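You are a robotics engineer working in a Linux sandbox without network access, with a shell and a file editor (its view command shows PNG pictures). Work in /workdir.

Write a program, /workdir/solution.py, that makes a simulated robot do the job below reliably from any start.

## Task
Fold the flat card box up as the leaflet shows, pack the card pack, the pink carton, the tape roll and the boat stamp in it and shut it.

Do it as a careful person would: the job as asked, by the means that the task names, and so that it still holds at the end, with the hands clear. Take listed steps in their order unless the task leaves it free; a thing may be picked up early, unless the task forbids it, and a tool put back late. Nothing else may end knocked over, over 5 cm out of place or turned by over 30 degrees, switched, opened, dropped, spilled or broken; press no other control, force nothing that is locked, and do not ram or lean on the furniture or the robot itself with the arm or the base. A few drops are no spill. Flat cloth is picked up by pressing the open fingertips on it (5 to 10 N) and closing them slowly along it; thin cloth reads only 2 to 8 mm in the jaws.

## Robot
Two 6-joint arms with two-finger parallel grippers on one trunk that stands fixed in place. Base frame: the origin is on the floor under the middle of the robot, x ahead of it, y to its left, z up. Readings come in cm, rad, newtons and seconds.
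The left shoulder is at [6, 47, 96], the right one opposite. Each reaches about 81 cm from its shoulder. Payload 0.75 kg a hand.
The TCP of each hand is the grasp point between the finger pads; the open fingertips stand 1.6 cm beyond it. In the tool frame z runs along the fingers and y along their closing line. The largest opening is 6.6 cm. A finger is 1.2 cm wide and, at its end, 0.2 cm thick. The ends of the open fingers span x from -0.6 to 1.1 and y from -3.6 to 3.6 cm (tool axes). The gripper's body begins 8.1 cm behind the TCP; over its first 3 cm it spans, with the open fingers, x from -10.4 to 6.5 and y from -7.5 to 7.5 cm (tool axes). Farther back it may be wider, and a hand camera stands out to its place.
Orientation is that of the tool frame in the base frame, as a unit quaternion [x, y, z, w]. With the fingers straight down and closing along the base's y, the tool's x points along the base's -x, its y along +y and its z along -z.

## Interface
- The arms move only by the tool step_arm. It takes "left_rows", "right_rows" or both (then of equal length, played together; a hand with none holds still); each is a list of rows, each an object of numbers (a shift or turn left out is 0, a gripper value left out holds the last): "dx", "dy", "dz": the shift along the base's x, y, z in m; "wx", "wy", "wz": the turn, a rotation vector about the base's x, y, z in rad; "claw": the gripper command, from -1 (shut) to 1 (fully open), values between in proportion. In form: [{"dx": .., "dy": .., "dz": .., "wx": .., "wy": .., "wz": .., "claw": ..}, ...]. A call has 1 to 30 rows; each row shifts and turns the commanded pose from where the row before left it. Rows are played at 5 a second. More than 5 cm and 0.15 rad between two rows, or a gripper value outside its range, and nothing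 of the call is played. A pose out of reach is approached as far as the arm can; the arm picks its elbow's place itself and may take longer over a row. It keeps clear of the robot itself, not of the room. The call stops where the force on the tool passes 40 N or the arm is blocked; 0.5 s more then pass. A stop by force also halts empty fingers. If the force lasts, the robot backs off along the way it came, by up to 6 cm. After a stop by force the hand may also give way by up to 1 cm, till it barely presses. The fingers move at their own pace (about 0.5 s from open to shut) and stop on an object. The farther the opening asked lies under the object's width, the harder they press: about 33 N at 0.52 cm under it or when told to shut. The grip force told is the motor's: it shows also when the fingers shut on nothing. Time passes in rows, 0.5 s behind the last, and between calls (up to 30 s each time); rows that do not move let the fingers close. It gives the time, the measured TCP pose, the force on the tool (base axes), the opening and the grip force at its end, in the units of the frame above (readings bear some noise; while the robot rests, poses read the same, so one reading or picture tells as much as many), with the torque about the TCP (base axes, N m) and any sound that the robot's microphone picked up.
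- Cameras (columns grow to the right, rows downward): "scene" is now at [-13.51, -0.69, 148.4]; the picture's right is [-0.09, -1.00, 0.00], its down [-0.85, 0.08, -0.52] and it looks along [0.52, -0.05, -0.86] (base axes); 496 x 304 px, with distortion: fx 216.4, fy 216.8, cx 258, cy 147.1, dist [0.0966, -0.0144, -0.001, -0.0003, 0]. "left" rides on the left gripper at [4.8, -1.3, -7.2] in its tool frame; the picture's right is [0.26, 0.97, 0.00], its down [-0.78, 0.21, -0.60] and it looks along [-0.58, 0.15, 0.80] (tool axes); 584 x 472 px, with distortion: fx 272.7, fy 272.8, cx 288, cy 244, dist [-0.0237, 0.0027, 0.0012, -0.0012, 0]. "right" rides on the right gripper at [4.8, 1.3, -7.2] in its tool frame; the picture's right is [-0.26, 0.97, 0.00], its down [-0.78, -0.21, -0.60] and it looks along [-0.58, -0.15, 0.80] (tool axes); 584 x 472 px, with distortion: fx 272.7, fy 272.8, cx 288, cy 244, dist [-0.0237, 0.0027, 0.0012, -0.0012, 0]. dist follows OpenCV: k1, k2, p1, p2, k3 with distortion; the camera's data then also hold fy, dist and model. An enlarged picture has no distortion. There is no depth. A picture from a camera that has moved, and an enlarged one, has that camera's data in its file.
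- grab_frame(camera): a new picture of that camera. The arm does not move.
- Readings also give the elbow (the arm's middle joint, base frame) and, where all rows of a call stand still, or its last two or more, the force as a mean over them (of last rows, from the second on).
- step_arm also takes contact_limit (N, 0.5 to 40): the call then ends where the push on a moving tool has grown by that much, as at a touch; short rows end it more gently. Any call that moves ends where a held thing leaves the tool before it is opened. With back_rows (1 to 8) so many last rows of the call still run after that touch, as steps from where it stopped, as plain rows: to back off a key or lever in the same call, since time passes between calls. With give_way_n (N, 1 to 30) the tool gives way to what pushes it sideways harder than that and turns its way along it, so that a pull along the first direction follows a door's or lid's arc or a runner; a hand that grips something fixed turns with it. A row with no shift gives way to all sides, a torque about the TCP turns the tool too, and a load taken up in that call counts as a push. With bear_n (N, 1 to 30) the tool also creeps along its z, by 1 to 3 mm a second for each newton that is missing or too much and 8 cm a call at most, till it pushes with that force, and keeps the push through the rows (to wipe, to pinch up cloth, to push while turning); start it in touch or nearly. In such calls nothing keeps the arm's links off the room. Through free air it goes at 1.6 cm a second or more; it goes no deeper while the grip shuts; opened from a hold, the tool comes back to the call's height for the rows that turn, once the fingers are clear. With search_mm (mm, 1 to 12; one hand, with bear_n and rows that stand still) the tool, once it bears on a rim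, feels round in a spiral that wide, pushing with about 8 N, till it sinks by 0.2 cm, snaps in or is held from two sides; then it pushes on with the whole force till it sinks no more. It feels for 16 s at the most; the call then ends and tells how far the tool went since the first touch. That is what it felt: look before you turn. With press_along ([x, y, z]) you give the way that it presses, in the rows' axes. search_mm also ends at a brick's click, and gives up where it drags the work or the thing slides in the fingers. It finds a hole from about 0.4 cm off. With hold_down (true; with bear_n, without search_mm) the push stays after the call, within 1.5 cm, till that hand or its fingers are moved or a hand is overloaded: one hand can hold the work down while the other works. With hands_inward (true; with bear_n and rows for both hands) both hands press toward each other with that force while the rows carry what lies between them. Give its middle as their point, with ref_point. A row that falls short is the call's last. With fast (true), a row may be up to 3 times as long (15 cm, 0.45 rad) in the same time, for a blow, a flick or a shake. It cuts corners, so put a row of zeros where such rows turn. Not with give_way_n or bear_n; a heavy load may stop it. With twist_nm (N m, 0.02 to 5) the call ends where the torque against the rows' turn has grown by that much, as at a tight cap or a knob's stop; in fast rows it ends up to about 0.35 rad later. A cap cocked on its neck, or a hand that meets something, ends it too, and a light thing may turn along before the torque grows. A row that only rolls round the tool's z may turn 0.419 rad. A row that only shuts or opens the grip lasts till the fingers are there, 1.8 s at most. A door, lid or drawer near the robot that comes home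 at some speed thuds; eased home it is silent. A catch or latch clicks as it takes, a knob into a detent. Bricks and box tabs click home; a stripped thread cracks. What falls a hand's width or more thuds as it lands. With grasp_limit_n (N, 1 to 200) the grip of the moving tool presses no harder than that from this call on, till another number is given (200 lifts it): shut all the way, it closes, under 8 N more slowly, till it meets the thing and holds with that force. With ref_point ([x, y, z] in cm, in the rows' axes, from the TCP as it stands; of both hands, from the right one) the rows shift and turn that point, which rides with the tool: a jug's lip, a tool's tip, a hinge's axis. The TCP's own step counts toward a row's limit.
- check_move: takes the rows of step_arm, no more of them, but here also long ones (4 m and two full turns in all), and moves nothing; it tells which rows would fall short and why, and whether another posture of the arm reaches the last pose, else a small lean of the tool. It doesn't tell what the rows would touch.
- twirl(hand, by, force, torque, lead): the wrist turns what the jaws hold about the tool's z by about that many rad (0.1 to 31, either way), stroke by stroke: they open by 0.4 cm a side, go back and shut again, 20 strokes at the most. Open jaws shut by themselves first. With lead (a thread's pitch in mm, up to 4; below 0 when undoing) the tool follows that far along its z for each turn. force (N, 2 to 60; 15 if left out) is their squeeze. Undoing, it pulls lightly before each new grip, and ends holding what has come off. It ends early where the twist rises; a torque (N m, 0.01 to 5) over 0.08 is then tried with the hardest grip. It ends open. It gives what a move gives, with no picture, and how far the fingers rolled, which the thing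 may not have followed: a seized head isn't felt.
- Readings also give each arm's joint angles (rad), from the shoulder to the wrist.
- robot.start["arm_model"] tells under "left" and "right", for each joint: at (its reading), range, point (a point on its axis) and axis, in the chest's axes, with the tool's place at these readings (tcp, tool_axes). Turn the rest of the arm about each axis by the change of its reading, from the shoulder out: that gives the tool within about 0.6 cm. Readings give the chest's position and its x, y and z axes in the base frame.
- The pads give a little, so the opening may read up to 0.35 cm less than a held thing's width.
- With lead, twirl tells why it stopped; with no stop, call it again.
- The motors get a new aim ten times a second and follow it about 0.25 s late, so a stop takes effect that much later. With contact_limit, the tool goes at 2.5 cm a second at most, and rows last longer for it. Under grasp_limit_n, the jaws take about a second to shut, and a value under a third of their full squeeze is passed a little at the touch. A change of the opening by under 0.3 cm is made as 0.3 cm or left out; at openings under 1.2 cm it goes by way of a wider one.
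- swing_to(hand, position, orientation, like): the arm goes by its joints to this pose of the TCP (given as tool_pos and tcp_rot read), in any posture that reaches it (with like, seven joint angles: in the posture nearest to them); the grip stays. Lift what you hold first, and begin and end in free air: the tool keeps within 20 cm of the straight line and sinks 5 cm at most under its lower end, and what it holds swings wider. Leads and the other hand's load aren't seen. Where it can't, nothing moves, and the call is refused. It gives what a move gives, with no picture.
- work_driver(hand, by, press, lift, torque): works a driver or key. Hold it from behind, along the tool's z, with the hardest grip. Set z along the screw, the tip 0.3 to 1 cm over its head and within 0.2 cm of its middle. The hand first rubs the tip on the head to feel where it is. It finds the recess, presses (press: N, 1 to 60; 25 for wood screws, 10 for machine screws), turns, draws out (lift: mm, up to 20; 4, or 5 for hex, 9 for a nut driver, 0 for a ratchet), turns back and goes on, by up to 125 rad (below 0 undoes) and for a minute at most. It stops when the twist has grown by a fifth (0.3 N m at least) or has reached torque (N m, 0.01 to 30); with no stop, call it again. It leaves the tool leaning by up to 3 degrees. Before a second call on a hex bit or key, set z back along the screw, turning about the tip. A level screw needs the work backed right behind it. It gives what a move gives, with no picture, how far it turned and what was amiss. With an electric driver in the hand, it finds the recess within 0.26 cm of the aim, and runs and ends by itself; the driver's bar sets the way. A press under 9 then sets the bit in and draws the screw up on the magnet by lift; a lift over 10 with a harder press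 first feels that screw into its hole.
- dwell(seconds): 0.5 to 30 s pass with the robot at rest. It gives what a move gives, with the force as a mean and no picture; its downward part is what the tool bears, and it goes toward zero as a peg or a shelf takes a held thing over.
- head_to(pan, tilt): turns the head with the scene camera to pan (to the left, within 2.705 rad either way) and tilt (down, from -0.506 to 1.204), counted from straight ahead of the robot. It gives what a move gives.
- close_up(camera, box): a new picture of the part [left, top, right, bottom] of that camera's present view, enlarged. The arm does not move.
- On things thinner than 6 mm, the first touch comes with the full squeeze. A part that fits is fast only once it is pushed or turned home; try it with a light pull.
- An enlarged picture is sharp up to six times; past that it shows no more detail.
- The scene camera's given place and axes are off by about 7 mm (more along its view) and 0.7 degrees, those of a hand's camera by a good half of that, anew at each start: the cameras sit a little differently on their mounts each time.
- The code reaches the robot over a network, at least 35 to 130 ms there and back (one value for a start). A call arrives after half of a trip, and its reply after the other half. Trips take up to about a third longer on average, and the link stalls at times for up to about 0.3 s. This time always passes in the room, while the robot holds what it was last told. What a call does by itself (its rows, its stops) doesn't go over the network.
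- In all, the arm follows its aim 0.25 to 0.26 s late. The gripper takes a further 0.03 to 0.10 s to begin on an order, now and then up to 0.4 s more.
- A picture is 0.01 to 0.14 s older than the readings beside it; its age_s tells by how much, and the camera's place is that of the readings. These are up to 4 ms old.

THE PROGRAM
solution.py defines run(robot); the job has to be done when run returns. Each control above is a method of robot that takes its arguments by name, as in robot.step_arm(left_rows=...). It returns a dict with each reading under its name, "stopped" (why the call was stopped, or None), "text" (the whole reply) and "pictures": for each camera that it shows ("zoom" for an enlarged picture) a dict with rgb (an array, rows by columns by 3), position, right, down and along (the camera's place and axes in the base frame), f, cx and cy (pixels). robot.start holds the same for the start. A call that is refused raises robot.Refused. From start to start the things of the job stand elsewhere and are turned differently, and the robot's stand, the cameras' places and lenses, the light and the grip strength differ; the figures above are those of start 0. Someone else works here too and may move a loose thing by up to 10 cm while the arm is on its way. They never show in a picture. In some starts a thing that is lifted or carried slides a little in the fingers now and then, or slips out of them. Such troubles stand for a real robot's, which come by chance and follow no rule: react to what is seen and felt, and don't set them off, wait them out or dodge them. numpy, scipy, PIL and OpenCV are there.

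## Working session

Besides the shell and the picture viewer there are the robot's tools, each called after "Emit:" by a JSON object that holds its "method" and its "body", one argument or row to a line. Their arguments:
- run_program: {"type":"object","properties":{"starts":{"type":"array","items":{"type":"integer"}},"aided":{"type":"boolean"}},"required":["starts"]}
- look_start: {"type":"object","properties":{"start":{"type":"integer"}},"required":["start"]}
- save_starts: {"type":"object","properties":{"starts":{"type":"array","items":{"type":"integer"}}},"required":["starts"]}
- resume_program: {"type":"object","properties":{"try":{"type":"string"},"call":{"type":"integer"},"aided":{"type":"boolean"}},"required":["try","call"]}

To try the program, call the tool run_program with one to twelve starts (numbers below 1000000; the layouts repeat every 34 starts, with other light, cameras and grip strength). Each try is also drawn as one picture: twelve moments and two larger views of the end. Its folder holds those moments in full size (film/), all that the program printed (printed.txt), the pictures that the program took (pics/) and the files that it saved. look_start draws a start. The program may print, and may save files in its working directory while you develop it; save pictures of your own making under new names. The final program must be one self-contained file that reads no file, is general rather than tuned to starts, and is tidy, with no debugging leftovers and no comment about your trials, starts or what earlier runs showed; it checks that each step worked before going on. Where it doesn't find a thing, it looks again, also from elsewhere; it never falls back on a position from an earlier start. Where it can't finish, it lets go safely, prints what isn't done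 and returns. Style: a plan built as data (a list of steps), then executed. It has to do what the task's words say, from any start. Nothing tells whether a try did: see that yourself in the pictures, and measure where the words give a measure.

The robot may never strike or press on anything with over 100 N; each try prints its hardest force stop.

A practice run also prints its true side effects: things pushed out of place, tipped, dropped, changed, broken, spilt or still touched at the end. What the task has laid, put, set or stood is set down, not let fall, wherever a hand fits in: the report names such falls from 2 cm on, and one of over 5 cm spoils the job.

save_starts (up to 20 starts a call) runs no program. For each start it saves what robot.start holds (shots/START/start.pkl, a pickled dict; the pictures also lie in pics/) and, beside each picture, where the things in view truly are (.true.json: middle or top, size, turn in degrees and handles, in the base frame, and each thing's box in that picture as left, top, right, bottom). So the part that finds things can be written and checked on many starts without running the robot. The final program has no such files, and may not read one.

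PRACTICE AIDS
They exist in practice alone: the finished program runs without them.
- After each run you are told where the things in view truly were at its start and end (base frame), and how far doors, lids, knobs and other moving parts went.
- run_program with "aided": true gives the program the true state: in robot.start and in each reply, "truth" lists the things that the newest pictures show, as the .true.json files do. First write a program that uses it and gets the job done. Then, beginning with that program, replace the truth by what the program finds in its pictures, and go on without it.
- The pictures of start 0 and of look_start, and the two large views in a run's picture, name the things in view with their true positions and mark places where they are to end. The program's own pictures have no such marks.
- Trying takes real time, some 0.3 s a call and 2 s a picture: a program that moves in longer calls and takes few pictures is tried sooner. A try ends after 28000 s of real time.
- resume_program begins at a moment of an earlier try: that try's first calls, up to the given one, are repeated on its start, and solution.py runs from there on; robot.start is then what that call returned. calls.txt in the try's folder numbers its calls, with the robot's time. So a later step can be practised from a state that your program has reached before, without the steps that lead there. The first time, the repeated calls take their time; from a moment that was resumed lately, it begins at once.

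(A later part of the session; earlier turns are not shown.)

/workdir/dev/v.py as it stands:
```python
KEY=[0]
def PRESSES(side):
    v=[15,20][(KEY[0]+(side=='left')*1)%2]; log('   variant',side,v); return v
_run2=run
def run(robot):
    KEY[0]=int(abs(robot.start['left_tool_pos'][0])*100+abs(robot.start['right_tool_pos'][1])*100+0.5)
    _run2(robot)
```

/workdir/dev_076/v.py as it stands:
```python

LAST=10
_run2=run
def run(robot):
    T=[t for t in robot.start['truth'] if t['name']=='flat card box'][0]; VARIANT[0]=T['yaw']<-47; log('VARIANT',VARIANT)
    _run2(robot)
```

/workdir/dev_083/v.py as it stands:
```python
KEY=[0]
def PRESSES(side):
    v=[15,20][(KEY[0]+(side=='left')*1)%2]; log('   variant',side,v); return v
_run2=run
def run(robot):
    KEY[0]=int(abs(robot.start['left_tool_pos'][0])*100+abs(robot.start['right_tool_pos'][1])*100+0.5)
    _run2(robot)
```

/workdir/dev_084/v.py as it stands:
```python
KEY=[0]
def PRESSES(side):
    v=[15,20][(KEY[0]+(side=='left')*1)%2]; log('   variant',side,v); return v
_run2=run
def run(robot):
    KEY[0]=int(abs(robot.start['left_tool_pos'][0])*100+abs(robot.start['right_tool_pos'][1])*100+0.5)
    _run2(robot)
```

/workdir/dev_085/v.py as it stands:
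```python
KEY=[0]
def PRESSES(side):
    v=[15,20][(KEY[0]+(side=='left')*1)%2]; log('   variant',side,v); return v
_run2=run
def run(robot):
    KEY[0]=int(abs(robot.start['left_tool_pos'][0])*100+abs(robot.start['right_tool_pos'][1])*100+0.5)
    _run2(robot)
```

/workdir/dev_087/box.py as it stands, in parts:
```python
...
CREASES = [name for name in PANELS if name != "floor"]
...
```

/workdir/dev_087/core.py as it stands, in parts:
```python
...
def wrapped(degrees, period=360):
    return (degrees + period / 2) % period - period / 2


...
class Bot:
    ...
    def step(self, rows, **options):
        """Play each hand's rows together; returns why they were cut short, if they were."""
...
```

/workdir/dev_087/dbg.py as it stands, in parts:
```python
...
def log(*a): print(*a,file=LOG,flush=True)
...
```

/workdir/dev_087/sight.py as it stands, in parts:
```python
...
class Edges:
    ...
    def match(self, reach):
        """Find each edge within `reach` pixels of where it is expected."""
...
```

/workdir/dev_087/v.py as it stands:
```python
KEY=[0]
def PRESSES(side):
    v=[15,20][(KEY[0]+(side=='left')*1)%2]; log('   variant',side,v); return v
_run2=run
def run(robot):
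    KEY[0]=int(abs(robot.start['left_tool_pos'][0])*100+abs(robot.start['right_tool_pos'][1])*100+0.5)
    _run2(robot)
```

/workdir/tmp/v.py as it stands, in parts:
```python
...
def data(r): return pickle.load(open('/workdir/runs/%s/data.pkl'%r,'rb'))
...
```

```bash
cd /workdir && cat dev/moves.py dev/room.py; cat dev/dbg.py; ls; cat lg.sh
```

```text
# ---------------------------------------------------------------- plain moves

PARK = {"left": np.array([29.0, 37.0, 96.0]), "right": np.array([28.0, -33.0, 96.0])}
WORK = np.array([35.0, 5.0, TABLE])      # the middle of the place where both hands reach


def natural(hand, point, spin=0.0, more=0.0):
    """Tool axes that lean toward the shoulder only as far as the reach needs, and so many degrees more."""
    back = (hand.arm.shoulder - point) * (1, 1, 0)
    lean = np.clip((np.linalg.norm(back) - 55) * 2.6 + more, 0, 45)
    return leaning(about(UP, spin) @ cross(back, UP), unit(back) * lean)


def park(bot):
    """Both hands go out of the scene camera's way and turn their own cameras to the work; the higher one first, if it can."""
    def go(hand):
        place = PARK[hand.side]
        away = unit((place - WORK) * (1, 1, 0))
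        if np.linalg.norm(hand.pose[0] - place) > 3:
            travel(hand, (place, leaning(cross(away, UP), away * 36), OPEN), bot.box)

    lower, higher = sorted(bot.hands, key=lambda hand: hand.pose[0][2])
    with suppress(Trouble):
        go(higher)
    go(lower)
    go(higher)


def lead(hand, way, step=0.8, free=False):
    """Follow the poses; where the opening changes much, the hand waits for its fingers."""
    poses, width = [], hand.aim[2]
    for pose in way:
        poses += [pose] * (3 if abs(pose[2] - width) > 1.4 else 1)
        width = pose[2]
    if hand.move(poses, step, 0.08, free):
        raise Trouble(f"the {hand.side} hand was stopped")


def seize(hand, way):
    """Follow the poses, the last of which shuts the jaws on card."""
    lead(hand, way)
    if not 0.1 < hand.opening < 1.3:
        raise Trouble(f"the card isn't in the {hand.side} hand's jaws")


def nudge(hand, pose, rows=1):
    """Go to a pose while the jaws work on card, which may slip in them or keep the arm from going all the way."""
    for _ in range(3):
        stopped = hand.move([pose] * (3 if abs(pose[2] - hand.aim[2]) > 1.4 else rows), 0.9, 0.08)
        if not stopped:
            break
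        if "held thing" not in stopped and "out of reach" not in stopped:
            raise Trouble(f"the {hand.side} hand was stopped")


def knead(hand, way, rows=2):
    """Follow the poses one by one, each from where the hand has truly got to."""
    for pose in way:
        nudge(hand, pose, rows)
        hand.resume()


def urge(hand, way, most=0.07, near=0.45):
    """Follow the poses against a resistance: the command runs ahead by what the hand falls short."""
    for pose in way:
        for _ in range(3):
            nudge(hand, pose)
            hand.push = np.clip(hand.push + 0.8 * (hand.arm.joints(*pose[:2]) - hand.q), -most, most)
            if np.linalg.norm(hand.pose[0] - pose[0]) < near:
                break


def ease(hand):
    """Take the push out of the command."""
    hand.push, hand.aim = np.zeros(6), (*hand.pose, hand.aim[2])


def settle(hand, pose):
    for _ in range(4):
        lead(hand, [pose], 1.0, True)
        if np.linalg.norm(hand.pose[0] - pose[0]) < 0.15:
            break


def hover(hand, pose, box, height=6.0):
    travel(hand, hand.arm.reined(shifted(pose, UP * height)), box)


def alight(hand, pose):
    lead(hand, [shifted(pose, UP * 2)], 3.0, True)
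    settle(hand, pose)


def bear(hand, newtons, direction=-UP, rows=10, **options):
    """Creep on till the fingertips push that hard in this direction."""
    beyond = hand.arm.give(hand.q, direction * (newtons + 3))
    hand.bot.step({hand: STILL * rows}, bear_n=newtons, press_along=unit(beyond).tolist(), **options)
    hand.command = (hand.command[0] + beyond, hand.command[1])


def pin(hand, pose, newtons=14):
    """From above the pose, set the fingertips down and keep them pushing."""
    alight(hand, shifted(pose, UP * 0.6))
    bear(hand, newtons, hold_down=True)


def rise(hand, by=7.0, way=None):
    """Draw the hand off; card that has been caught on a finger may slip from it."""
    p, R = hand.pose
    way = unit(UP - R[:, 2]) if way is None else way
    poses = [(p + way * d, R, hand.aim[2]) for d in (0.1, 0.5, 1.2)] + [hand.arm.reined((p + way * by, R, hand.aim[2]))]
    if hand.move(poses, 3.0, 0.08, True):
        lead(hand, poses[-1:], 3.0, True)


def draw(bot, ways, newtons):
    """The hands bear on what lies under them and draw it over the table along their ways."""
    for hand, way in ways.items():
        alight(hand, shifted(way[0], UP * 0.6))

    def play(rows):
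        if bot.step(rows, bear_n=newtons, press_along=[0, 0, -1]):
            raise Trouble("the hands were stopped")

    play(dict.fromkeys(ways, STILL * 12))
    offs = {hand: hand.pose[0] - way[0][0] for hand, way in ways.items()}
    for first in (1, -1):
        play({hand: hand.rows([shifted(pose, offs[hand]) for pose in way[first:]]) for hand, way in ways.items()})
    for hand in ways:
        rise(hand)


def let_go(bot):
    """Whatever the hands are at: open them a little and draw them up and back, gripping ones first."""
    for hand in sorted(bot.hands, key=lambda hand: -hand.opening):
        p, R = hand.pose
        if p[2] < TABLE + 21:
            ease(hand)
            width, way = min(OPEN, hand.opening + 3), unit(UP - 2 * R[:, 2])
            for pose in [(p, R, width)] * 2 + [(p + way, R, width)] + [hand.arm.reined((p + way * d, R, width)) for d in (4, 8)]:
                with suppress(Trouble):
                    hand.move([pose, pose], 1.5)


# ---------------------------------------------------------------- the table and what else is on it

def table_edge(view):
    """The table's front edge: the direction into the table, and how far along it the edge lies."""
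    tone = np.float32(np.clip(view.rgb.sum(2) / view.table.sum() * 1.3, 0, 1) * np.clip(1.4 - 4 * np.abs(view.warm), 0, 1))
    offsets, best = np.arange(0, 36, 0.1), (-np.inf,)
    for degrees in np.arange(33, 57, 0.5):
        inward = heading(degrees)
        points = offsets[:, None, None] * inward + np.arange(10, 60, 0.5)[:, None] * cross(inward, UP) + UP * TABLE
        pixels = view.project(points)
        shown, tones = open_to(view, points) & (pick(view.warm, pixels) < 0.6), pick(tone, pixels)
        steps = (np.maximum(0, tones[8:] - tones[:-8]) * shown[8:]).sum(1)
        if steps.max() > best[0]:
            best = steps.max(), inward, offsets[steps.argmax() + 4]
    if best[0] < 5:
        raise Trouble("the table's edge is not to be seen")
    return best[1:]


def table_end(view, inward, edge):
    """How far along its edge the table ends at the room's wall, which is brighter than the shaded end of the top."""
    alongs = np.arange(45, 100, 0.25)
    points = (edge + np.arange(2, 40))[:, None, None] * inward + alongs[:, None] * cross(inward, UP) + UP * TABLE
    shade = pick(view.shade, view.project(points))
    steps = np.percentile(shade[:, 12:] - shade[:, :-12], 30, axis=0)
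    log('   wall', alongs[steps.argmax()], steps.max())  # dbg
    return alongs[steps.argmax()]


def clutter(view, inward, edge):
    """Points of what lies on the table. The leaflet, large and white, is taken to rise from its rim."""
    cells = grid((55, 15), 50, 0.5, TABLE + 0.9)
    rgb, warm = (pick(image, view.project(cells)) for image in (view.rgb, view.warm))
    shown = open_to(view, cells) & (cells @ inward > edge + 1)
    near = np.linalg.norm(cells[..., :2] - (35, 10), axis=2) < 48
    table = np.percentile(rgb[shown & near & (np.abs(warm) < 0.3)], 60, axis=0)
    white = np.uint8(shown & (rgb > np.minimum(1.3 * table, 245)).all(2))
    coloured = np.uint8(shown & (np.abs(warm) > 0.5) & (rgb.max(2) > 0.6 * table.max()))
    tall = np.zeros_like(white)
    for outline in cv2.findContours(cv2.morphologyEx(white, cv2.MORPH_CLOSE, np.ones((3, 3))), cv2.RETR_EXTERNAL, cv2.CHAIN_APPROX_SIMPLE)[0]:
        if cv2.contourArea(outline) > 400:
            cv2.fillConvexPoly(tall, cv2.convexHull(outline), 1)
    rise = np.minimum(0.35 * cv2.distanceTransform(tall, cv2.DIST_L2, 3), 20)[..., None]
    points = cells + (view.position - cells) * rise / (view.position[2] - TABLE)
    taken = (tall | cv2.morphologyEx(coloured | white, cv2.MORPH_OPEN, np.ones((4, 4)))) > 0
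    return np.vstack([points[::3, ::3][(taken & near)[::3, ::3]], NOWHERE])


import pickle, time, traceback
np.set_printoptions(precision=2, suppress=True, linewidth=200, legacy='1.25')
LOG=open('log.txt','w'); DATA=[]; TRUTH={}; FRESH=set(); T0=time.time(); VERBOSE=[0]; SPENT={}
def log(*a): print(*a,file=LOG,flush=True)
def note(r):
    if r.get('truth'): FRESH.clear()
    for t in r.get('truth') or []: n=t['name'].replace('flat card box ',''); TRUTH[n]=t; FRESH.add(n)
_call=Bot.call; Bot.n=0
def call(self,name,**k):
    t=time.time(); r=_call(self,name,**k); note(r); self.n+=1; u=SPENT.setdefault(name,[0,0]); u[0]+=1; u[1]+=time.time()-t
    if r.get('stopped'): log('   STOP',self.n,r['stopped'][:90])
    for k_ in r:
        if 'allow' not in k_ and 'so far' not in k_ and 'heard' not in k_ and not k_.startswith(('left_','right_','chest','head','time','pict','text','truth','stopped')) and name=='step_arm': log('   KEY',self.n,k_[:40],str(r[k_])[:110])
    for line in r.get('text','').split('\n'):
        if 'heard' in line: log('   SOUND',self.n,line[:100])
    if name=='step_arm':
        DATA.append(dict(tag='move',n=self.n,truth=dict(TRUTH),stop=r.get('stopped'),hands={h.side:dict(aim=h.aim,pose=h.pose,w=h.opening,grip=h.grip,force=h.force) for h in self.hands if h.side+'_rows' in k},box=self.box and (self.box.middle,self.box.axes,self.box.angles)))
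    return r
Bot.call=call
Hand.grip=property(lambda h:h.bot.last[h.side+"_finger_force"]); Hand.force=property(lambda h:np.array(h.bot.last[h.side+"_force"],float))
SHORT={k:''.join(w[0] for w in k.split()) for k in CREASES}; SHORT['lid']='lid'; SHORT['lid flap']='flap'
def pack_view(v): return dict(rgb=v.rgb.astype(np.uint8),clear=v.clear.copy(),f=v.f,centre=v.centre,position=v.position,axes=v.axes)
def keep_data(tag,data,box): DATA.append(dict(tag=tag,data=data,box=(box.middle,box.axes,box.angles),truth=dict(TRUTH)))
def state(b):
    return dict(errors=[h.errors for h in b.hands],sag=[SAG for h in b.hands],band=[h.band for h in b.hands],build=[h.build for h in b.hands],
        box=(b.box.middle,b.box.axes,b.box.angles),things=b.things,boards=[x and (x.foot,x.yaw) for x in (b.board,b.board_home)],
        plain={k:getattr(b,k) for k in ('scene_shift','scene_turn','inward','edge','wall','clicks')},packed=sorted(b.done))
OFF=[None]
def note_look(b,views,guesses,loose,X):
    DATA.append(dict(tag='look',n=b.n,views=[pack_view(v) for v in views],guesses=[(g.middle,g.axes,g.angles) for g in guesses],loose=loose,box=(X.middle,X.axes,X.angles),truth=dict(TRUTH)))
    T=TRUTH.get('flat card box'); e=''
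    if T: e='err %s %.0f'%(np.round((X.middle-T['centre'])[:2],1),wrapped(X.yaw-T['yaw']))+(' TILT %s'%T['tilt'] if T['tilt']>1 else '')
    ang=' '.join('%s:%d'%(SHORT[k],round(X.angles[k]))+('(%d)'%round(TRUTH[k]['now']) if k in TRUTH and abs(TRUTH[k]['now']-X.angles[k])>3.5 else '') for k in CREASES if k in loose or (k in TRUTH and abs(TRUTH[k]['now']-X.angles[k])>8))
    log('  look',b.n,'%.2f'%agreement(views,X),np.round(X.middle[:2],1),'%.0f'%X.yaw,e,ang)
def note_good(b,view,score,g):
    T=TRUTH.get(g.name); e='err %s %.0f'%(np.round(g.foot+UP*g.size[2]/2-T['centre'],1),wrapped(g.yaw-T['yaw'],90)) if T else ''
    log('   good',b.n,g.name,'%.2f'%score,np.round(g.foot,1),round(g.yaw),e)
    if view: DATA.append(dict(tag='good',views=[pack_view(view)],truth=dict(TRUTH),name=g.name))
def shot(b):
    if VERBOSE[0]:
        v=scene(b,b.box.dots(),3); DATA.append(dict(tag='busy',n=b.n,views=[pack_view(v)],truth=dict(TRUTH)))
def work(b,step):
    for c in step.action(b,b.box,*step.arguments): log('   cost %.2f'%c,*(CHOSE if c else ()))
_perform=perform
def perform(b,step,*a):
    if "TRIES" in globals(): a=(TRIES,)
    if 'LAST' in globals() and not 'N' in vars(b) and (PLAN+TIDYING).index(step)>LAST or b.last['time_s']>4200: raise Trouble('dev stop')
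    DATA.append(dict(tag='state',n=b.n,step=(PLAN+TIDYING).index(step),state=state(b))); _perform(b,step,*a)
_run=run
def resume(robot,S,first,last,N0):
    robot.start.setdefault("arm_model",MODEL); b=Bot(robot); note(robot.start); b.n=b.N=N0
    for h,e,s,d,u in zip(b.hands,S['errors'],S['sag'],S['band'],S['build']):
        h.build=(np.array(u[0]),np.array(u[1])); h.motors=Arm(*h.build); h.band=np.array(d); h.correct(np.array(e)); h.restart()
    b.box=Box(*S['box']); b.things=np.array(S['things']); b.board,b.board_home=[x and Good('board',*x) for x in S['boards']]; b.done=set(S['packed'])
    for k,v in S['plain'].items(): setattr(b,k,np.array(v) if isinstance(v,list) else v)
    scene(b)
    if 'job' in globals(): return job(b)
    for step in (PLAN+TIDYING)[first:last]: perform(b,step)
def run(robot):
    try:
        if 'RESUME' in globals() and robot.start['time_s']>1: resume(robot,*RESUME[min(RESUME,key=lambda t:abs(t-robot.start['time_s']))])
        else: _run(robot)
    except Exception: log(traceback.format_exc()[-900:])
    finally:
        log('end',round(time.time()-T0),'cpu',round(time.process_time()),{k:(a,round(b)) for k,(a,b) in SPENT.items()}); pickle.dump(DATA,open('data.pkl','wb'))
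MODEL={"left": {"point": [[6.0, 47.0, -4.81], [6.0, 47.0, 0.0], [6.0, 47.0, 0.0], [18.39, 34.64, 25.08], [32.44, 20.62, 22.64], [39.47, 13.61, 21.42], [39.38, 13.74, 10.95]], "tcp": [39.31, 13.86, 1.45]}, "right": {"point": [[6.0, -47.0, -4.8], [6.0, -47.0, 0.0], [6.0, -47.0, 0.0], [4.34, -45.46, 30.5], [18.59, -58.69, 25.8], [25.71, -65.31, 23.46], [25.54, -65.18, 12.98]], "tcp": [25.38, -65.07, 3.49]}}
__pycache__
b.sh
bf.sh
bx.sh
dev
dev_074
dev_076
dev_083
dev_084
dev_085
dev_087
last.sh
lg.sh
log.txt
mont.py
pics
runs
shots
solution.py
start0
tmp
vis.py
d=/workdir/runs/$1; [ -d $d ] || d=$(ls -d /workdir/runs/${1}* | head -1); cat $d/log.txt | grep -v "stops so far\|confirm\|board 0\|cost 0.00$" | cut -c1-${2:-150}
```

```bash
cd /workdir && python3 - <<'P'
import glob,re,os
import numpy as np
for d in sorted(glob.glob('runs/0[78]*')):
    f=d+'/log.txt'
    if not os.path.exists(f): continue
    L=open(f).read().split('\n')
    b=[l for l in L if l.strip().startswith('board 0') or l.strip().startswith('board 1')]
    if len(b)<5 or not any('put the board back' in l or 'press the lid' in l for l in L): continue
    ys=[float(l.split()[-1]) for l in b]
    w=lambda a:(a+90)%180-90
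    seq=[]
    for y in ys:
        v=round(w(y-ys[0]))
        if not seq or abs(v-seq[-1])>2: seq.append(v)
    print(d[5:],seq,'end',round(w(ys[-1]-ys[0])), 'drags',sum('   drag' in l for l in L))
P
```

```text
074_start1 [0] end 0 drags 2
074_start12 [0] end -2 drags 2
074_start13 [0, 4] end 4 drags 2
074_start15 [0, 4, 8] end 8 drags 2
074_start4 [0, -20, -26, -30] end -30 drags 2
074_start7 [0, 6, 10] end 10 drags 2
074_start8 [0, 6, 10] end 10 drags 2
078_start0 [0, 6, 10, 6] end 6 drags 2
078_start16 [0, 6] end 8 drags 2
078_start17 [0] end 2 drags 2
078_start3 [0, -4, 2] end 2 drags 2
078_start5 [0, -8, -12] end -12 drags 2
078_start9 [0, -4] end -4 drags 2
083_start19 [0, 4, 0] end -2 drags 1
083_start20 [0] end -2 drags 2
083_start21 [0, 4, -4] end -4 drags 2
083_start22 [0, 4, 0, -4] end -2 drags 2
083_start24 [0, -4] end -4 drags 2
083_start25 [0] end -2 drags 2
083_start26 [0, -8] end -6 drags 2
083_start27 [0] end -2 drags 2
083_start28 [0, 4, -4] end -4 drags 2
084_start29 [0, 4, -2, -6] end -4 drags 2
084_start30 [0, -6, -2] end -2 drags 5
084_start31 [0] end 0 drags 2
084_start32 [0, 4] end 4 drags 2
084_start33 [0, -4] end -2 drags 2
084_start35 [0, 4] end 6 drags 2
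084_start38 [0, 8, 0] end -2 drags 2
084_start41 [0, -4] end -4 drags 2
084_start44 [0, 4] end 4 drags 4
084_start53 [0, 4, -4] end -2 drags 2
084_start57 [0, -4, -8, -2] end -2 drags 2
085_start68 [0, 6, 2] end 4 drags 2
085_start70 [0] end 0 drags 2
085_start71 [0, 8] end 6 drags 2
085_start73 [0, -8, -4] end -4 drags 2
085_start74 [0] end 2 drags 2
085_start76 [0, 4, -6] end -4 drags 2
085_start77 [0, 4] end 4 drags 2
085_start78 [0, 4, 0, -4, -8] end -8 drags 4
085_start80 [0] end 0 drags 2
085_start81 [0, -6, -2] end -2 drags 2
085_start83 [0, -4] end -4 drags 2
085_start98 [0, 6, 2] end 4 drags 4
089_start159 [0, -8] end -8 drags 2
089_start160 [0, 6] end 6 drags 2
089_start161 [0, -6, 0] end 0 drags 2
089_start162 [0, 6] end 6 drags 2
089_start163 [0, -10, -6] end -6 drags 2
089_start164 [0, 6, -4, 0, -4, 0] end 0 drags 2
089_start165 [0, -26, -22, -18] end -18 drags 7
089_start166 [0, 8, 2] end 2 drags 4
089_start167 [0, 6] end 6 drags 2
089_start168 [0] end 0 drags 2
089_start169 [0] end -2 drags 2
089_start170 [0, -4] end -4 drags 2
```

```bash
cd /workdir && ./lg.sh 089_start161 170 | grep -n "STOP\|DROP\|TROUBLE\|STEP pack\|STEP shut\|end " | tail -40; ls runs/089_start161; cat tmp/dr.py; cat tmp/v.py
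```

```text
85:STEP bend the left lid wing 683
88:STEP bend the right lid wing 717
96:   STOP 788 stopped in row 3 (left hand): the held thing left the tool; the commanded pose is now the 
100:   STOP 829 stopped in row 3 (left hand): the held thing left the tool; the commanded pose is now the 
101:   STOP 834 stopped in row 3 (left hand): the held thing left the tool; the commanded pose is now the 
103:STEP bend the lid flap 851
113:STEP pack the card pack 907
120:STEP pack the pink carton 940
127:STEP pack the tape roll 974
132:  DROP 985 tape roll 0.5 [  6.42 -10.62   0.66] 180
133:  TROUBLE dev drop
135:STEP pack the tape roll 995
140:  TROUBLE the box has moved
143:STEP pack the tape roll 1034
150:  TROUBLE the tape roll isn't in the jaws
152:   STOP 1063 stopped in row 2 (right hand): the force on the tool passed its limit at 51 N (the reading
154:STEP pack the tape roll 1070
159:  TROUBLE the box has moved
162:STEP pack the tape roll 1108
169:  TROUBLE the box has moved
172:STEP pack the tape roll 1163
179:  TROUBLE the box has moved
182:  TROUBLE every try to pack the tape roll has failed
188:end 2617 cpu 237 {'step_arm': (873, 1957), 'head_to': (1, 1), 'grab_frame': (246, 227), 'close_up': (116, 76)}
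calls.txt
data.pkl
film
film.png
log.txt
pics
printed.txt
solution.py
exec(open('/workdir/tmp/v.py').read())
import glob,re
T=[]
for f in sorted(glob.glob(f'/workdir/runs/{sys.argv[1]}_start*')):
    m=re.search(r'DROP (\d+)',open(f+'/log.txt').read()); 
    if not m: continue
    n=int(m.group(1)); D=data(os.path.basename(f))
    d=[d for d in D if d['tag']=='look' and d['n']>n][0]
    im=d['views'][0]['rgb'][...,::-1].copy(); im=cv2.resize(im,(390,330),interpolation=cv2.INTER_AREA); cv2.putText(im,f[-3:],(4,18),0,0.6,(0,255,255),2); T.append(im)
mont(T,4)
import sys,pickle,os,time,json
os.chdir('/workdir/tmp')
exec(''.join(open('/workdir/dev/%s.py'%n).read() for n in os.environ.get('MODS','core box plan fold sight calib room pack spot').split()))
np.set_printoptions(precision=2, suppress=True, linewidth=200)
def log(*a): pass
Z=np.zeros(3)
def data(r): return pickle.load(open('/workdir/runs/%s/data.pkl'%r,'rb'))
def start(i):
    s=pickle.load(open(f'/workdir/shots/{i}/start.pkl','rb')); T={}
    for c in ('scene','left','right'):
        for t in json.load(open(f'/workdir/shots/{i}/pics/000_{c}.true.json'))['things']: T[t['name'].replace('flat card box ','')]=t
    return s,T
def flat(T):
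    X=Box(Z,np.eye(3)); A=[];B=[]
    for n in CREASES:
        if n in T: A.append(X.hinge(n)[0][:2]); B.append(T[n]['pivot'][:2])
    A,B=np.array(A),np.array(B); a,c=A-A.mean(0),B-B.mean(0); yaw=np.arctan2((a[:,0]*c[:,1]-a[:,1]*c[:,0]).sum(),(a*c).sum()); R=about(UP,np.degrees(yaw))
    return Box(np.r_[B.mean(0)-R[:2,:2]@A.mean(0),74.14],R)
def draw(v,X,k=1):
    im=np.ascontiguousarray(v.rgb[...,::-1].astype(np.uint8)); im[v.clear==0,0]=90; im=cv2.resize(im,None,fx=k,fy=k,interpolation=cv2.INTER_CUBIC); E=Edges(v,X)
    for p,f in zip(E.pixels,E.free): cv2.circle(im,tuple(int(x) for x in (p+.5)*k),1,(0,0,255) if f else (255,0,0),-1)
    return im
def mont(T,n,k=1,out='a'):
    T=[cv2.resize(t,T[0].shape[1::-1]) for t in T]
    while len(T)%n: T.append(T[0]*0)
    cv2.imwrite('/workdir/tmp/%s.png'%out,cv2.resize(np.vstack([np.hstack(T[i:i+n]) for i in range(0,len(T),n)]),None,fx=k,fy=k,interpolation=cv2.INTER_AREA))
```

```bash
cd /workdir && python3 - <<'P'
import glob,re,os
import numpy as np
w=lambda a:(a+90)%180-90
for d in sorted(glob.glob('runs/08[3-9]*'))+sorted(glob.glob('runs/074*')):
    f=d+'/log.txt'
    if not os.path.exists(f): continue
    L=open(f).read().split('\n'); yaw=None; pend=None; step=''
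    for l in L:
        s=l.strip()
        if s.startswith('STEP'): step=s[5:]
        if s.startswith('board 0') or s.startswith('board 1'):
            y=float(s.split()[-1])
            if pend is not None:
                sh,spin,u,v,wd,y0,st=pend; a=np.radians(y0); r=np.array([u*np.cos(a)-v*np.sin(a),u*np.sin(a)+v*np.cos(a)])
                n=np.linalg.norm(sh); 
                if abs(spin)>7 or abs(w(y-y0))>7: print(d[5:],st[:32].ljust(32),'s %.1f rperp %.1f ralong %.1f w %s cmd %d got %d'%(n,(r[0]*sh[1]-r[1]*sh[0])/max(n,.01),r@sh/max(n,.01),wd,spin,w(y-y0)))
                pend=None
            yaw=y
        m=re.match(r'drag \[(.*?)\] (\S+) .*\(\((.*?)\)',s)
        if m and 'board' in step:
            q=[float(x) for x in m.group(3).split(',')]
            if len(q)==5: pend=(np.array([float(x) for x in m.group(1).split()][:2]),float(m.group(2)),q[0],q[1],q[2],yaw,step)
P
```

```text
083_start21 draw the board with the goods ne s 11.4 rperp -3.5 ralong 0.1 w 6.0 cmd -4 got -8
083_start26 draw the board with the goods ne s 12.0 rperp -3.5 ralong -1.5 w 6.0 cmd -2 got -10
083_start26 put the board back 1114          s 12.0 rperp 1.4 ralong -0.4 w 6.0 cmd 10 got 4
083_start28 draw the board with the goods ne s 11.4 rperp -3.6 ralong 1.4 w 6.0 cmd -4 got -8
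083_start30 draw the board with the goods ne s 6.7 rperp -3.5 ralong 0.2 w 6.0 cmd -8 got -2
084_start30 put the board back 1372          s 18.1 rperp 0.0 ralong 0.0 w 6.0 cmd 8 got 4
084_start38 draw the board with the goods ne s 11.4 rperp -3.4 ralong 0.6 w 6.0 cmd -8 got -8
084_start53 draw the board with the goods ne s 10.6 rperp -3.5 ralong 0.1 w 6.0 cmd -4 got -8
084_start57 put the board back 1040          s 12.6 rperp 1.4 ralong -0.4 w 6.0 cmd 8 got 6
085_start73 draw the board with the goods ne s 12.0 rperp 0.0 ralong 0.0 w 6.0 cmd 0 got -8
085_start73 put the board back 1045          s 12.0 rperp 1.5 ralong 0.3 w 6.0 cmd 8 got 4
085_start76 draw the board with the goods ne s 11.3 rperp -3.7 ralong -1.1 w 6.0 cmd -4 got -10
089_start159 draw the board with the goods ne s 13.5 rperp -3.6 ralong -1.3 w 6.0 cmd -2 got -10
089_start159 put the board back 989           s 13.3 rperp -1.5 ralong 0.4 w 6.0 cmd 8 got 0
089_start161 draw the board with the goods ne s 12.0 rperp -3.5 ralong 0.3 w 6.0 cmd -2 got -8
089_start163 draw the board with the goods ne s 11.3 rperp -3.5 ralong 0.2 w 6.0 cmd 0 got -10
089_start163 put the board back 1107          s 9.7 rperp 1.4 ralong -0.4 w 6.0 cmd 10 got 4
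089_start164 draw the board with the goods ne s 12.0 rperp -3.5 ralong 1.5 w 6.0 cmd -6 got -10
089_start165 draw the board with the goods ne s 19.8 rperp -1.2 ralong 4.8 w 6.0 cmd 26 got 4
089_start165 put the board back 1203          s 10.3 rperp 2.1 ralong -0.1 w 6.0 cmd 22 got 4
089_start165 put the board back 1219          s 0.4 rperp 0.0 ralong 0.0 w 6.0 cmd 18 got 0
089_start165 put the board back 1234          s 0.5 rperp -0.0 ralong 0.0 w 6.0 cmd 18 got 0
089_start165 put the board back 1252          s 0.5 rperp -0.0 ralong 0.0 w 6.0 cmd 18 got 0
089_start165 put the board back 1270          s 0.5 rperp -0.0 ralong 0.0 w 6.0 cmd 18 got 0
089_start165 put the board back 1285          s 0.6 rperp -0.0 ralong 0.0 w 6.0 cmd 18 got 0
089_start166 draw the board with the goods ne s 6.7 rperp -3.5 ralong 0.2 w 6.0 cmd -8 got -6Traceback (most recent call last):
  File "<stdin>", line 22, in <module>
ValueError: could not convert string to float: '[0.67'
```

```bash
cd /workdir && cat dev/plan.py | sed -n 1,182p; cat tmp/rs.py
```

```text
# ---------------------------------------------------------------- choosing and reaching poses

CHOSE = []  # dbg
FINGERS = 8                 # the first spheres of an arm are those of its fingers


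def leaning(closing, lean=(0, 0, 0)):
    """Tool axes: fingers down, then the wrist leant along `lean`, whose length is in degrees."""
    R, degrees = frame(-UP, closing), np.linalg.norm(lean)
    return about(cross(UP, lean), degrees) @ R if degrees > 1e-6 else R


def at(point, R, width=0.0, finger=0):
    """The pose that has the fingertips' middle, or with finger = 1 or -1 that fingertip, at the point."""
    return point - R @ (0, finger * width / 2, TIP), R, width


def shifted(pose, shift):
    return pose[0] + shift, pose[1], pose[2]


def gap_to_dots(balls, dots):
    return cdist(balls[:, :3], dots).min(1) - balls[:, 3]


def crowding(balls, others):
    gaps = cdist(balls[:, :3], others[:, :3]) - balls[:, 3:] - others[:, 3]
    return max(0.0, 1 - (gaps.min() - 1.0) / 3.0)


class Keep:
    """Points of the box to keep off: all of them with the gripper's body, those that stand up with the fingers too.

    The fingers may touch the panels named in `worked`.
    """

    def __init__(self, boxes, worked=(), goods=()):
        self.body = np.vstack([box.dots() for box in boxes if box] + [NOWHERE])
        rest = np.vstack([box.dots([name]) for box in boxes if box for name in PANELS if name not in worked] + [NOWHERE])
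        self.fingers = np.vstack([rest[rest[:, 2] > TABLE + 2.2]] + [good.dots() for good in goods])


def off_deck(balls):
    return (np.hypot(np.maximum(0, balls[:, 0] - DECK_X), np.maximum(0, balls[:, 2] - DECK_Z)) - balls[:, 3]).min()


def strain(hand, pose, keep, aloft=False):
    """How cramped a pose is (0 is free, 1 touches the room, the box or a joint's end), and the arm's spheres."""
    bot = hand.bot
    q = hand.arm.joints(*pose[:2])
    balls = hand.arm.balls(q, pose[2])
    z, r, deck = balls[:, 2], balls[:, 3], off_deck(balls) - 1.0
    if deck < 5:
        deck = min(deck, off_deck(hand.motors.balls(q, pose[2])) - 1.9)   # the robot's own guard goes by the motors
    body = slice(0 if aloft else FINGERS, None)
    beside = np.maximum(0, bot.edge - balls[:, :3] @ bot.inward)
    gaps = [(hand.arm.slack(q), 0.3),
            (deck, 1.6),
            ((np.hypot(beside, np.maximum(0, z - TABLE)) - r)[body].min() - 0.3, 1.5),
            ((beside - r)[z < TABLE - 0.2].min(initial=9), 1.2),
            ((bot.wall - balls[:, :3] @ cross(bot.inward, UP) - r).min() - 0.3, 2.0),
            (gap_to_dots(balls[body], bot.things).min() - 0.5, 2.0),
            (gap_to_dots(balls[body], keep.body).min(), 1.5),
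            (gap_to_dots(balls[:FINGERS], keep.fingers).min(), 1.2)]
    hand.why = int(np.argmax([1 - gap / wanted for gap, wanted in gaps]))  # dbg
    return max(max(0.0, 1 - gap / wanted) for gap, wanted in gaps), balls


def rate(hand, make, settings, keep):
    """The workable settings of a stroke, best first: (cost, setting, spheres swept).

    `settings` holds pairs of an extra cost and the arguments with which `make` gives the stroke's poses.
    """
    rated = []
    why = [0] * 9  # dbg
    for extra, setting in settings:
        worst, swept, q0 = 0.0, [], None
        for pose in make(*setting):
            q = hand.arm.joints(*pose[:2])
            cramped, balls = strain(hand, pose, keep)
            worst, q0 = max(worst, cramped, 0 if q0 is None else np.abs(q - q0).max() - 1.2), q
            swept.append(balls)
            if worst >= 1:
                why[hand.why if cramped >= 1 else 8] += 1  # dbg
                break
        else:
            rated.append((extra + worst ** 2, setting, np.vstack(swept)))
    if not rated: CHOSE[:] = 'none fits', hand.side, why  # dbg
    return sorted(rated, key=lambda r: r[0])


def best_pair(firsts, seconds):
    """The least cost, and the settings for it, at which two hands can work and keep apart."""
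    best, least = None, np.inf
    for a in firsts:
        for b in seconds:
            if a[0] + b[0] >= least:
                break
            crowded = crowding(a[2], b[2])
            if crowded < 1 and a[0] + b[0] + crowded ** 2 < least:
                best, least = (a[1], b[1]), a[0] + b[0] + crowded ** 2
                parts = (a[0], b[0], crowded)  # dbg
    if best is None:
        raise Trouble("there is no room for the hands")
    CHOSE[:] = np.array(parts), best  # dbg
    return least, *best


def choose(hand, make, settings, keep):
    """The best setting of a stroke while the other hand stays where it is."""
    return best_pair(rate(hand, make, settings, keep), [(0, None, hand.bot.other(hand).balls)])[1]


def travel(hand, goal, box):
    """Through free air to the goal, by the shortest of a few routes that keeps clear."""
    arm, width = hand.arm, goal[2]
    q0, q1 = arm.joints(*hand.aim[:2]), arm.joints(*goal[:2])

    def raised(q, by):
        return q + by * np.array([0, 1, -0.3 * (q[2] > 0.6), 0, 0, 0])

    def drawn_in(share):
        return np.r_[q0[0] + (q1[0] - q0[0]) * share, 1.7, 2.0, 0, 1.25, (q0[5] + q1[5]) / 2]

    routes = [[]] + [[raised(q0, by), raised(q1, by)] for by in (0.1, 0.2, 0.35)]
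    routes += [[raised(q0, by), np.r_[raised((q0 + q1) / 2, by)[:5], q[5]], raised(q1, by)] for by in (0.1, 0.25) for q in (q0, q1)]
    narrow = [[raised(q0, by), drawn_in(share), drawn_in(1 - share), raised(q1, by)] for share in (0, 0.45) for by in (0.1, 0.3)]
    routes = narrow + routes[1:] if abs(q1[0] - q0[0]) > 0.9 else routes + narrow
    best, least = None, np.inf
    others, keep = hand.bot.other(hand).balls, Keep([box])

    def cramped(pose):
        own, balls = strain(hand, pose, keep, aloft=True)
        return max(own, crowding(balls, others))

    floor = max(0.3, *(cramped((*arm.pose(q), width)) for q in (q0, q1)))
    for route in routes:
        stops, poses = [q0] + route + [q1], []
        for a, b in zip(stops, stops[1:]):
            n = int(max(1, np.abs(b - a) @ [1, 0.7, 0.7, 0.7, 0.7, 0.7] / 0.13, abs(b[0] - a[0]) / 0.07))
            poses += [(*arm.pose(a + (b - a) * t), width) for t in np.arange(1, n + 1) / n]
        worst = max(map(cramped, poses))
        if worst < least:
            best, least = poses, worst
        if worst <= floor + 0.1:
            break
    if least > max(1.0, floor + 0.1):
        raise Trouble(f"the {hand.side} hand finds no free way")
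    if hand.play_rows(best, True):
        raise Trouble(f"the {hand.side} hand met something on its way")


def leeway(bot, box):
    """How far (cm) the box is from the deck, from the other things, and from tipping off the table."""
    dots = box.dots()
    raised = dots[dots[:, 2] > TABLE + 2.6]
    return min(raised[:, 0].min(initial=99) - DECK_X - 0.3, cdist(dots[:, :2], bot.things[:, :2]).min() - 0.8,
               box.middle @ bot.inward - bot.edge - 4)


def fitted_in(bot, box, most=9):
    """The box shifted as little as will give it room."""
    shifts = sorted((np.array([x, y, 0.0]) for x in range(-5, 6) for y in range(-5, 8)), key=np.linalg.norm)
    best, least = None, np.inf
    for shift in shifts:
        if np.linalg.norm(shift) >= min(least, most):
            break
        moved = Box(box.middle + shift, box.axes, box.angles)
        cost = np.linalg.norm(shift) + 8 * max(0, 1.0 - leeway(bot, moved))
        if cost < least:
            best, least = moved, cost
    return best


def passage(bot, box, middle, yaw):
    """States of the box on a clear way over the table to that place."""
    spin = wrapped(yaw - box.yaw)
    count = int(max(abs(spin) / 12, np.linalg.norm(middle - box.middle) / 4)) + 1
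    return [box] + [fitted_in(bot, box.moved(box.middle + (middle - box.middle) * t, box.yaw + spin * t))
                    for t in np.arange(1, count + 1) / count]
# usage: rs.py step last first run [run...]  -> writes dev/r.py with the states saved before that step (index in that run), prints the call numbers
import sys,pickle,glob,numpy as np
np.set_printoptions(threshold=10**7,legacy='1.25')
def plain(x):
    if isinstance(x,np.ndarray): return np.round(x,6).tolist()
    if isinstance(x,dict): return {a:plain(b) for a,b in x.items()}
    if isinstance(x,(list,tuple)): return [plain(a) for a in x]
    if isinstance(x,np.generic): return x.item()
    return x
k,first,last=map(int,sys.argv[1:4]); out={}
for r in sys.argv[4:]:
    r='/workdir/runs/'+r; D=pickle.load(open(r+'/data.pkl','rb'))
    d=[d for d in D if d['tag']=='state' and d['step']==k][0]
    t=[float(l.split()[1]) for l in open(r+'/calls.txt') if l.split()[0]==str(d['n'])][0]
    out[t]=(plain(d['state']),first,last,d['n']); print(r,'call',d['n'],t)
open('/workdir/dev/r.py','w').write('\nRESUME=%r\n'%out)
```

```bash
cd /workdir && python3 - <<'P'
import glob,re,os
n=0
for d in sorted(glob.glob('runs/0[6-9]*')):
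    f=d+'/log.txt'
    if not os.path.exists(f): continue
    L=open(f).read().split('\n'); step=''; ev=[]; packs=0
    for l in L:
        s=l.strip()
        if s.startswith('STEP'): step=s[5:]; packs+=step.startswith('pack')
        if step.startswith(('pack','set the')) and s.startswith(('STOP','TROUBLE','SOUND')) and 'DROP' not in open(f).read(): ev.append(step[:24]+': '+s[:90])
    if packs: n+=1
    if ev: print(d[5:],packs,*ev[:4],sep='\n    ')
print(n)
P
for d in runs/08[67]*; do echo $d $(cat $d/printed.txt | tr '\n' ' ' | cut -c1-150); done
```

```text
067_start3
    9
    pack the tape roll 1017: TROUBLE the tape roll has moved
    pack the tape roll 1033: TROUBLE the tape roll has moved
    pack the tape roll 1048: TROUBLE the tape roll has moved
    pack the pink carton 109: TROUBLE the pink carton has moved
073_start3
    5
    pack the pink carton 966: TROUBLE the pink carton isn't where it should be
    pack the pink carton 988: TROUBLE there is no room for the hands
    pack the pink carton 994: TROUBLE there is no room for the hands
    pack the pink carton 999: TROUBLE there is no room for the hands
074_start12
    5
    pack the card pack 933: STOP 945 stopped in row 6 (right hand): the held thing left the tool; the commanded pose i
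    pack the card pack 933: TROUBLE the right hand was stopped
083_start10
    7
    pack the pink carton 112: STOP 1127 stopped in row 17 (right hand): the arm was blocked; the commanded pose is now t
    pack the pink carton 112: TROUBLE the right hand met something on its way
    pack the pink carton 113: STOP 1134 stopped in row 17 (right hand): the arm was blocked; the commanded pose is now t
    pack the pink carton 113: TROUBLE the right hand met something on its way
083_start20
    5
    pack the boat stamp 1056: TROUBLE the box has moved
083_start23
    6
    pack the card pack 902: TROUBLE the card pack isn't where it should be
    pack the card pack 918: TROUBLE the card pack isn't where it should be
    pack the card pack 935: TROUBLE the card pack isn't where it should be
    pack the card pack 952: TROUBLE the card pack isn't where it should be
083_start25
    5
    pack the boat stamp 1032: TROUBLE the boat stamp isn't where it should be
083_start30
    7
    pack the pink carton 144: STOP 1443 stopped in row 24 (right hand): the force on the tool passed its limit at 40 N (
    pack the pink carton 144: TROUBLE the right hand met something on its way
    pack the pink carton 145: STOP 1455 stopped in row 21 (right hand): the force on the tool passed its limit at 40 N (
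    pack the pink carton 145: TROUBLE the right hand met something on its way
085_start70
    7
    pack the card pack 852: STOP 865 stopped in row 16 (right hand): the held thing left the tool; the commanded pose 
    pack the card pack 852: TROUBLE the right hand was stopped
    pack the card pack 875: STOP 885 stopped in row 2 (right hand): the force on the tool passed its limit at 45 N (th
    pack the card pack 875: TROUBLE the right hand was stopped
62
runs/086_start112 Letting go: dev stop. Letting go: dev stop. Not done: lift the left side; stand up the right side; stand up the left side; fold in the right front ear
runs/086_start78 Letting go: dev stop. Letting go: dev stop. Not done: lift the left side; stand up the right side; stand up the left side; fold in the right front ear
runs/086_start98 Letting go: dev stop. Letting go: dev stop. Not done: lift the left side; stand up the right side; stand up the left side; fold in the right front ear
runs/087_start137 The box is folded, packed and shut.
runs/087_start140 The box is folded, packed and shut.
runs/087_start143 Letting go: the right hand was stopped. The box is folded, packed and shut.
runs/087_start147 The box is folded, packed and shut.
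runs/087_start150 Letting go: the right hand was stopped. The box is folded, packed and shut.
runs/087_start152 The box is folded, packed and shut.
runs/087_start153 Letting go: the left hand was stopped. The box is folded, packed and shut.
runs/087_start154 The box is folded, packed and shut.
runs/087_start155 The box is folded, packed and shut.
runs/087_start156 The box is folded, packed and shut.
runs/087_start157 The box is folded, packed and shut.
runs/087_start158 The box is folded, packed and shut.
```

```bash
cd /workdir && sed -n 1,110p dev/sight.py; grep -n "drag" runs/089_start165/log.txt | head -3
```

```text
# ---------------------------------------------------------------- pictures, and fitting the box to them

class View:
    """A picture without distortion, with the camera's place and its axes right, down and along."""

    def __init__(self, picture):
        self.f, self.centre = picture["f"], np.array([picture["cx"], picture["cy"]])
        self.position = np.array(picture["position"], float)
        self.axes = Rotation.from_matrix(np.stack([picture[key] for key in ("right", "down", "along")], 1)).as_matrix()
        rgb = np.asarray(picture["rgb"], np.float32)
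        if "dist" in picture:
            K = np.array([[self.f, 0, self.centre[0]], [0, picture["fy"], self.centre[1]], [0, 0, 1]])
            plain = np.array([[self.f, 0, self.centre[0]], [0, self.f, self.centre[1]], [0, 0, 1]])
            rgb = cv2.undistort(rgb, K, np.array(picture["dist"], float), None, plain)
        self.rgb = cv2.GaussianBlur(rgb, (0, 0), 0.7)
        self.clear = np.zeros(rgb.shape[:2], np.uint8)
        self.clear[3:-3, 3:-3] = 1
        red, blue, bright = self.rgb[..., 0], self.rgb[..., 2], self.rgb.sum(2)
        light = np.percentile(bright, 90)
        warm = (red - blue) / (bright + 0.3 * light) / 0.14
        grey = (bright > 0.45 * light) & (warm < 0.5)
        self.table = np.median(self.rgb[grey], 0) if grey.any() else np.full(3, light / 4)
        self.warm = np.float32((red / self.table[0] - blue / self.table[2]) / ((bright + 0.3 * light) / self.table.sum()) / 0.34)
        self.shade = np.log(red + 0.03 * light)

    def project(self, points, pose=None):
        position, axes = pose or (self.position, self.axes)
        q = (points - position) @ axes
        return self.f * q[..., :2] / np.maximum(q[..., 2:], 0.5) + self.centre

    def hide(self, points, margin):
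        """Leave out the part of the picture that a convex body covers."""
        hull = cv2.convexHull(np.clip(self.project(points), -3000, 3000).astype(np.int32))
        cv2.fillConvexPoly(self.clear, hull, 0)
        cv2.polylines(self.clear, [hull], True, 0, 2 * margin)

    def hide_spheres(self, spheres):
        depths = (spheres[:, :3] - self.position) @ self.axes[:, 2]
        for pixel, radius, depth in zip(self.project(spheres[:, :3]), spheres[:, 3], depths):
            if depth > 2 * radius:
                cv2.circle(self.clear, tuple(map(int, pixel)), int((1.1 * radius + 0.4) * self.f / depth), 0, -1)


def pick(image, pixels):
    if not pixels.size:
        return np.zeros(pixels.shape[:-1], image.dtype)
    return cv2.remap(image, pixels.astype(np.float32), None, cv2.INTER_LINEAR)


def open_to(view, points):
    """Which of these points the view shows, past the deck and what has been left out."""
    rays = points - view.position
    slope = rays[..., 0] / np.minimum(rays[..., 2], -1e-6)
    past = np.minimum(*(points[..., 0] + slope * np.maximum(0, z - points[..., 2]) for z in (DECK_Z, TABLE + 2.5)))
    return (pick(view.clear, view.project(points)) > 0) & (past > DECK_X + 1.3) & (rays @ view.axes[:, 2] > 2)


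def rims():
    """Points along the edges of each panel: place, outward direction, edge number, and the crease it lies on."""
    found, number = {}, 0
    for name, (_, _, _, outline) in PANELS.items():
        loops = [outline]
        if name == "floor":
            loops += [np.c_[oblong(u, u + 3.75, -6.25, -5.75), np.zeros(4)][::-1] for u in (-6.55, 2.8)]
        sense = np.sign(cv2.contourArea(outline[:, :2].astype(np.float32), True))
        rows = []
        for a, b in (pair for loop in loops for pair in zip(loop, np.roll(loop, -1, 0))):
            length, number = np.linalg.norm(b - a), number + 1
            out = sense * cross(b - a, UP) / length
            for t in np.arange(0.35, length - 0.3, 0.45):
                point = a + (b - a) * t / length
                beyond = tuple(map(float, (point + 0.02 * out)[:2]))
                joined = [other for other, panel in PANELS.items() if (panel[0] == name or other == PANELS[name][0])
                          and cv2.pointPolygonTest(panel[3][:, :2].astype(np.float32), beyond, False) > 0]
                crease = -1 if not joined else CREASES.index(name if joined[0] == PANELS[name][0] else joined[0])
                rows.append(np.r_[point, out, number, crease])
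        found[name] = np.array(rows)
    return found


RIMS = rims()
FACES = {name: cv2.fillPoly(np.zeros((900, 600), np.uint8), [np.int32(np.round(panel[3][:, :2] * 20 + (300, 340)))], 1)
         for name, panel in PANELS.items()}


def crossings(places, origin, points):
    """For each panel, how far along the ray from the origin to each point it is met (1 is at the point)."""
    met = []
    for name, (R, t) in places.items():
        o, d = (origin - t) @ R, (points - origin) @ R
        s = -o[2] / np.where(np.abs(d[:, 2]) < 1e-9, 1e-9, d[:, 2])
        cell = np.clip((o[:2] + s[:, None] * d[:, :2]) * 20 + (300.5, 340.5), 0, (599, 899)).astype(int)
        met.append(np.where((FACES[name][cell[:, 1], cell[:, 0]] > 0) & (s > 0), s, np.inf))
    return np.array(met)


class Edges:
    """The edges of the box that a view shows, and where the picture has them."""

    def __init__(self, view, box):
        self.view, self.local = view, {}
        places = {name: box.place(name) for name in PANELS}
        bent = np.r_[[abs(box.angles[name]) > 50 for name in CREASES], True]
        rows, owners = [], []
        for k, (name, (R, t)) in enumerate(places.items()):
            rim = RIMS[name][bent[RIMS[name][:, 7].astype(int)]].copy()
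            rim[:, 2] = np.sign((view.position - t) @ R[:, 2]) * CARD / 2
            rows.append(np.c_[rim, rim[:, :3] @ R.T + t, rim[:, 3:6] @ R.T, np.tile(R[:, 2], (len(rim), 1))])
144:   drag [-15.75 -12.     0.  ] 26.0 [0.66 0.   0.  ] ((-3.5, 3.5, 6, 3, 0), None)
232:   drag [5.5  8.75 0.  ] 22.0 [0.09 0.   0.  ] ((-1.5, -1.5, 6, 3, 0), None)
238:   drag [-0.25  0.25  0.  ] 18.0 [0.08 0.   0.  ] ((0, 0, 6, 3, 0), None)
```

```bash
cd /workdir && cat > tmp/bd.py <<'P'
exec(open('/workdir/tmp/v.py').read())
for r in sys.argv[1:]:
    D=data(r); last={}; step=None; print(r)
    for d in D:
        if d['tag']=='state': step=d['step']; continue
        for k,t in d.get('truth',{}).items():
            if 'centre' in t and 'yaw' in t and k not in CREASES and k!='flat card box' and (step or 0)<20:
                p=np.r_[t['centre'][:2],t['yaw']]
                if k not in last or np.linalg.norm(p[:2]-last[k][:2])>1.5 or abs(wrapped(p[2]-last[k][2]))>5:
                    print('  ',step,d.get('n'),d['tag'],k,p); last[k]=p
P
python3 tmp/bd.py 089_start165 | head -70
```

```text
089_start165
   None 1 move card pack [ 59.7  -3.5 -53. ]
   None 1 move pink carton [ 64.6 -11.1 -64. ]
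   None 1 move tape roll [ 51.5  -8.2 123. ]
   None 1 move boat stamp [ 56.1 -15.4 -47. ]
   None 1 move goods board [ 57.4  -9.1 -57. ]
   None 3 move card box leaflet [ 66.1  43.9 -44. ]
   7 302 move card pack [ 69.3  -1.6 -82. ]
   7 302 move pink carton [ 69.9 -10.6 -93. ]
   7 302 move tape roll [59.8 -1.7 94. ]
   7 302 move boat stamp [ 60.4 -10.2 -77. ]
```

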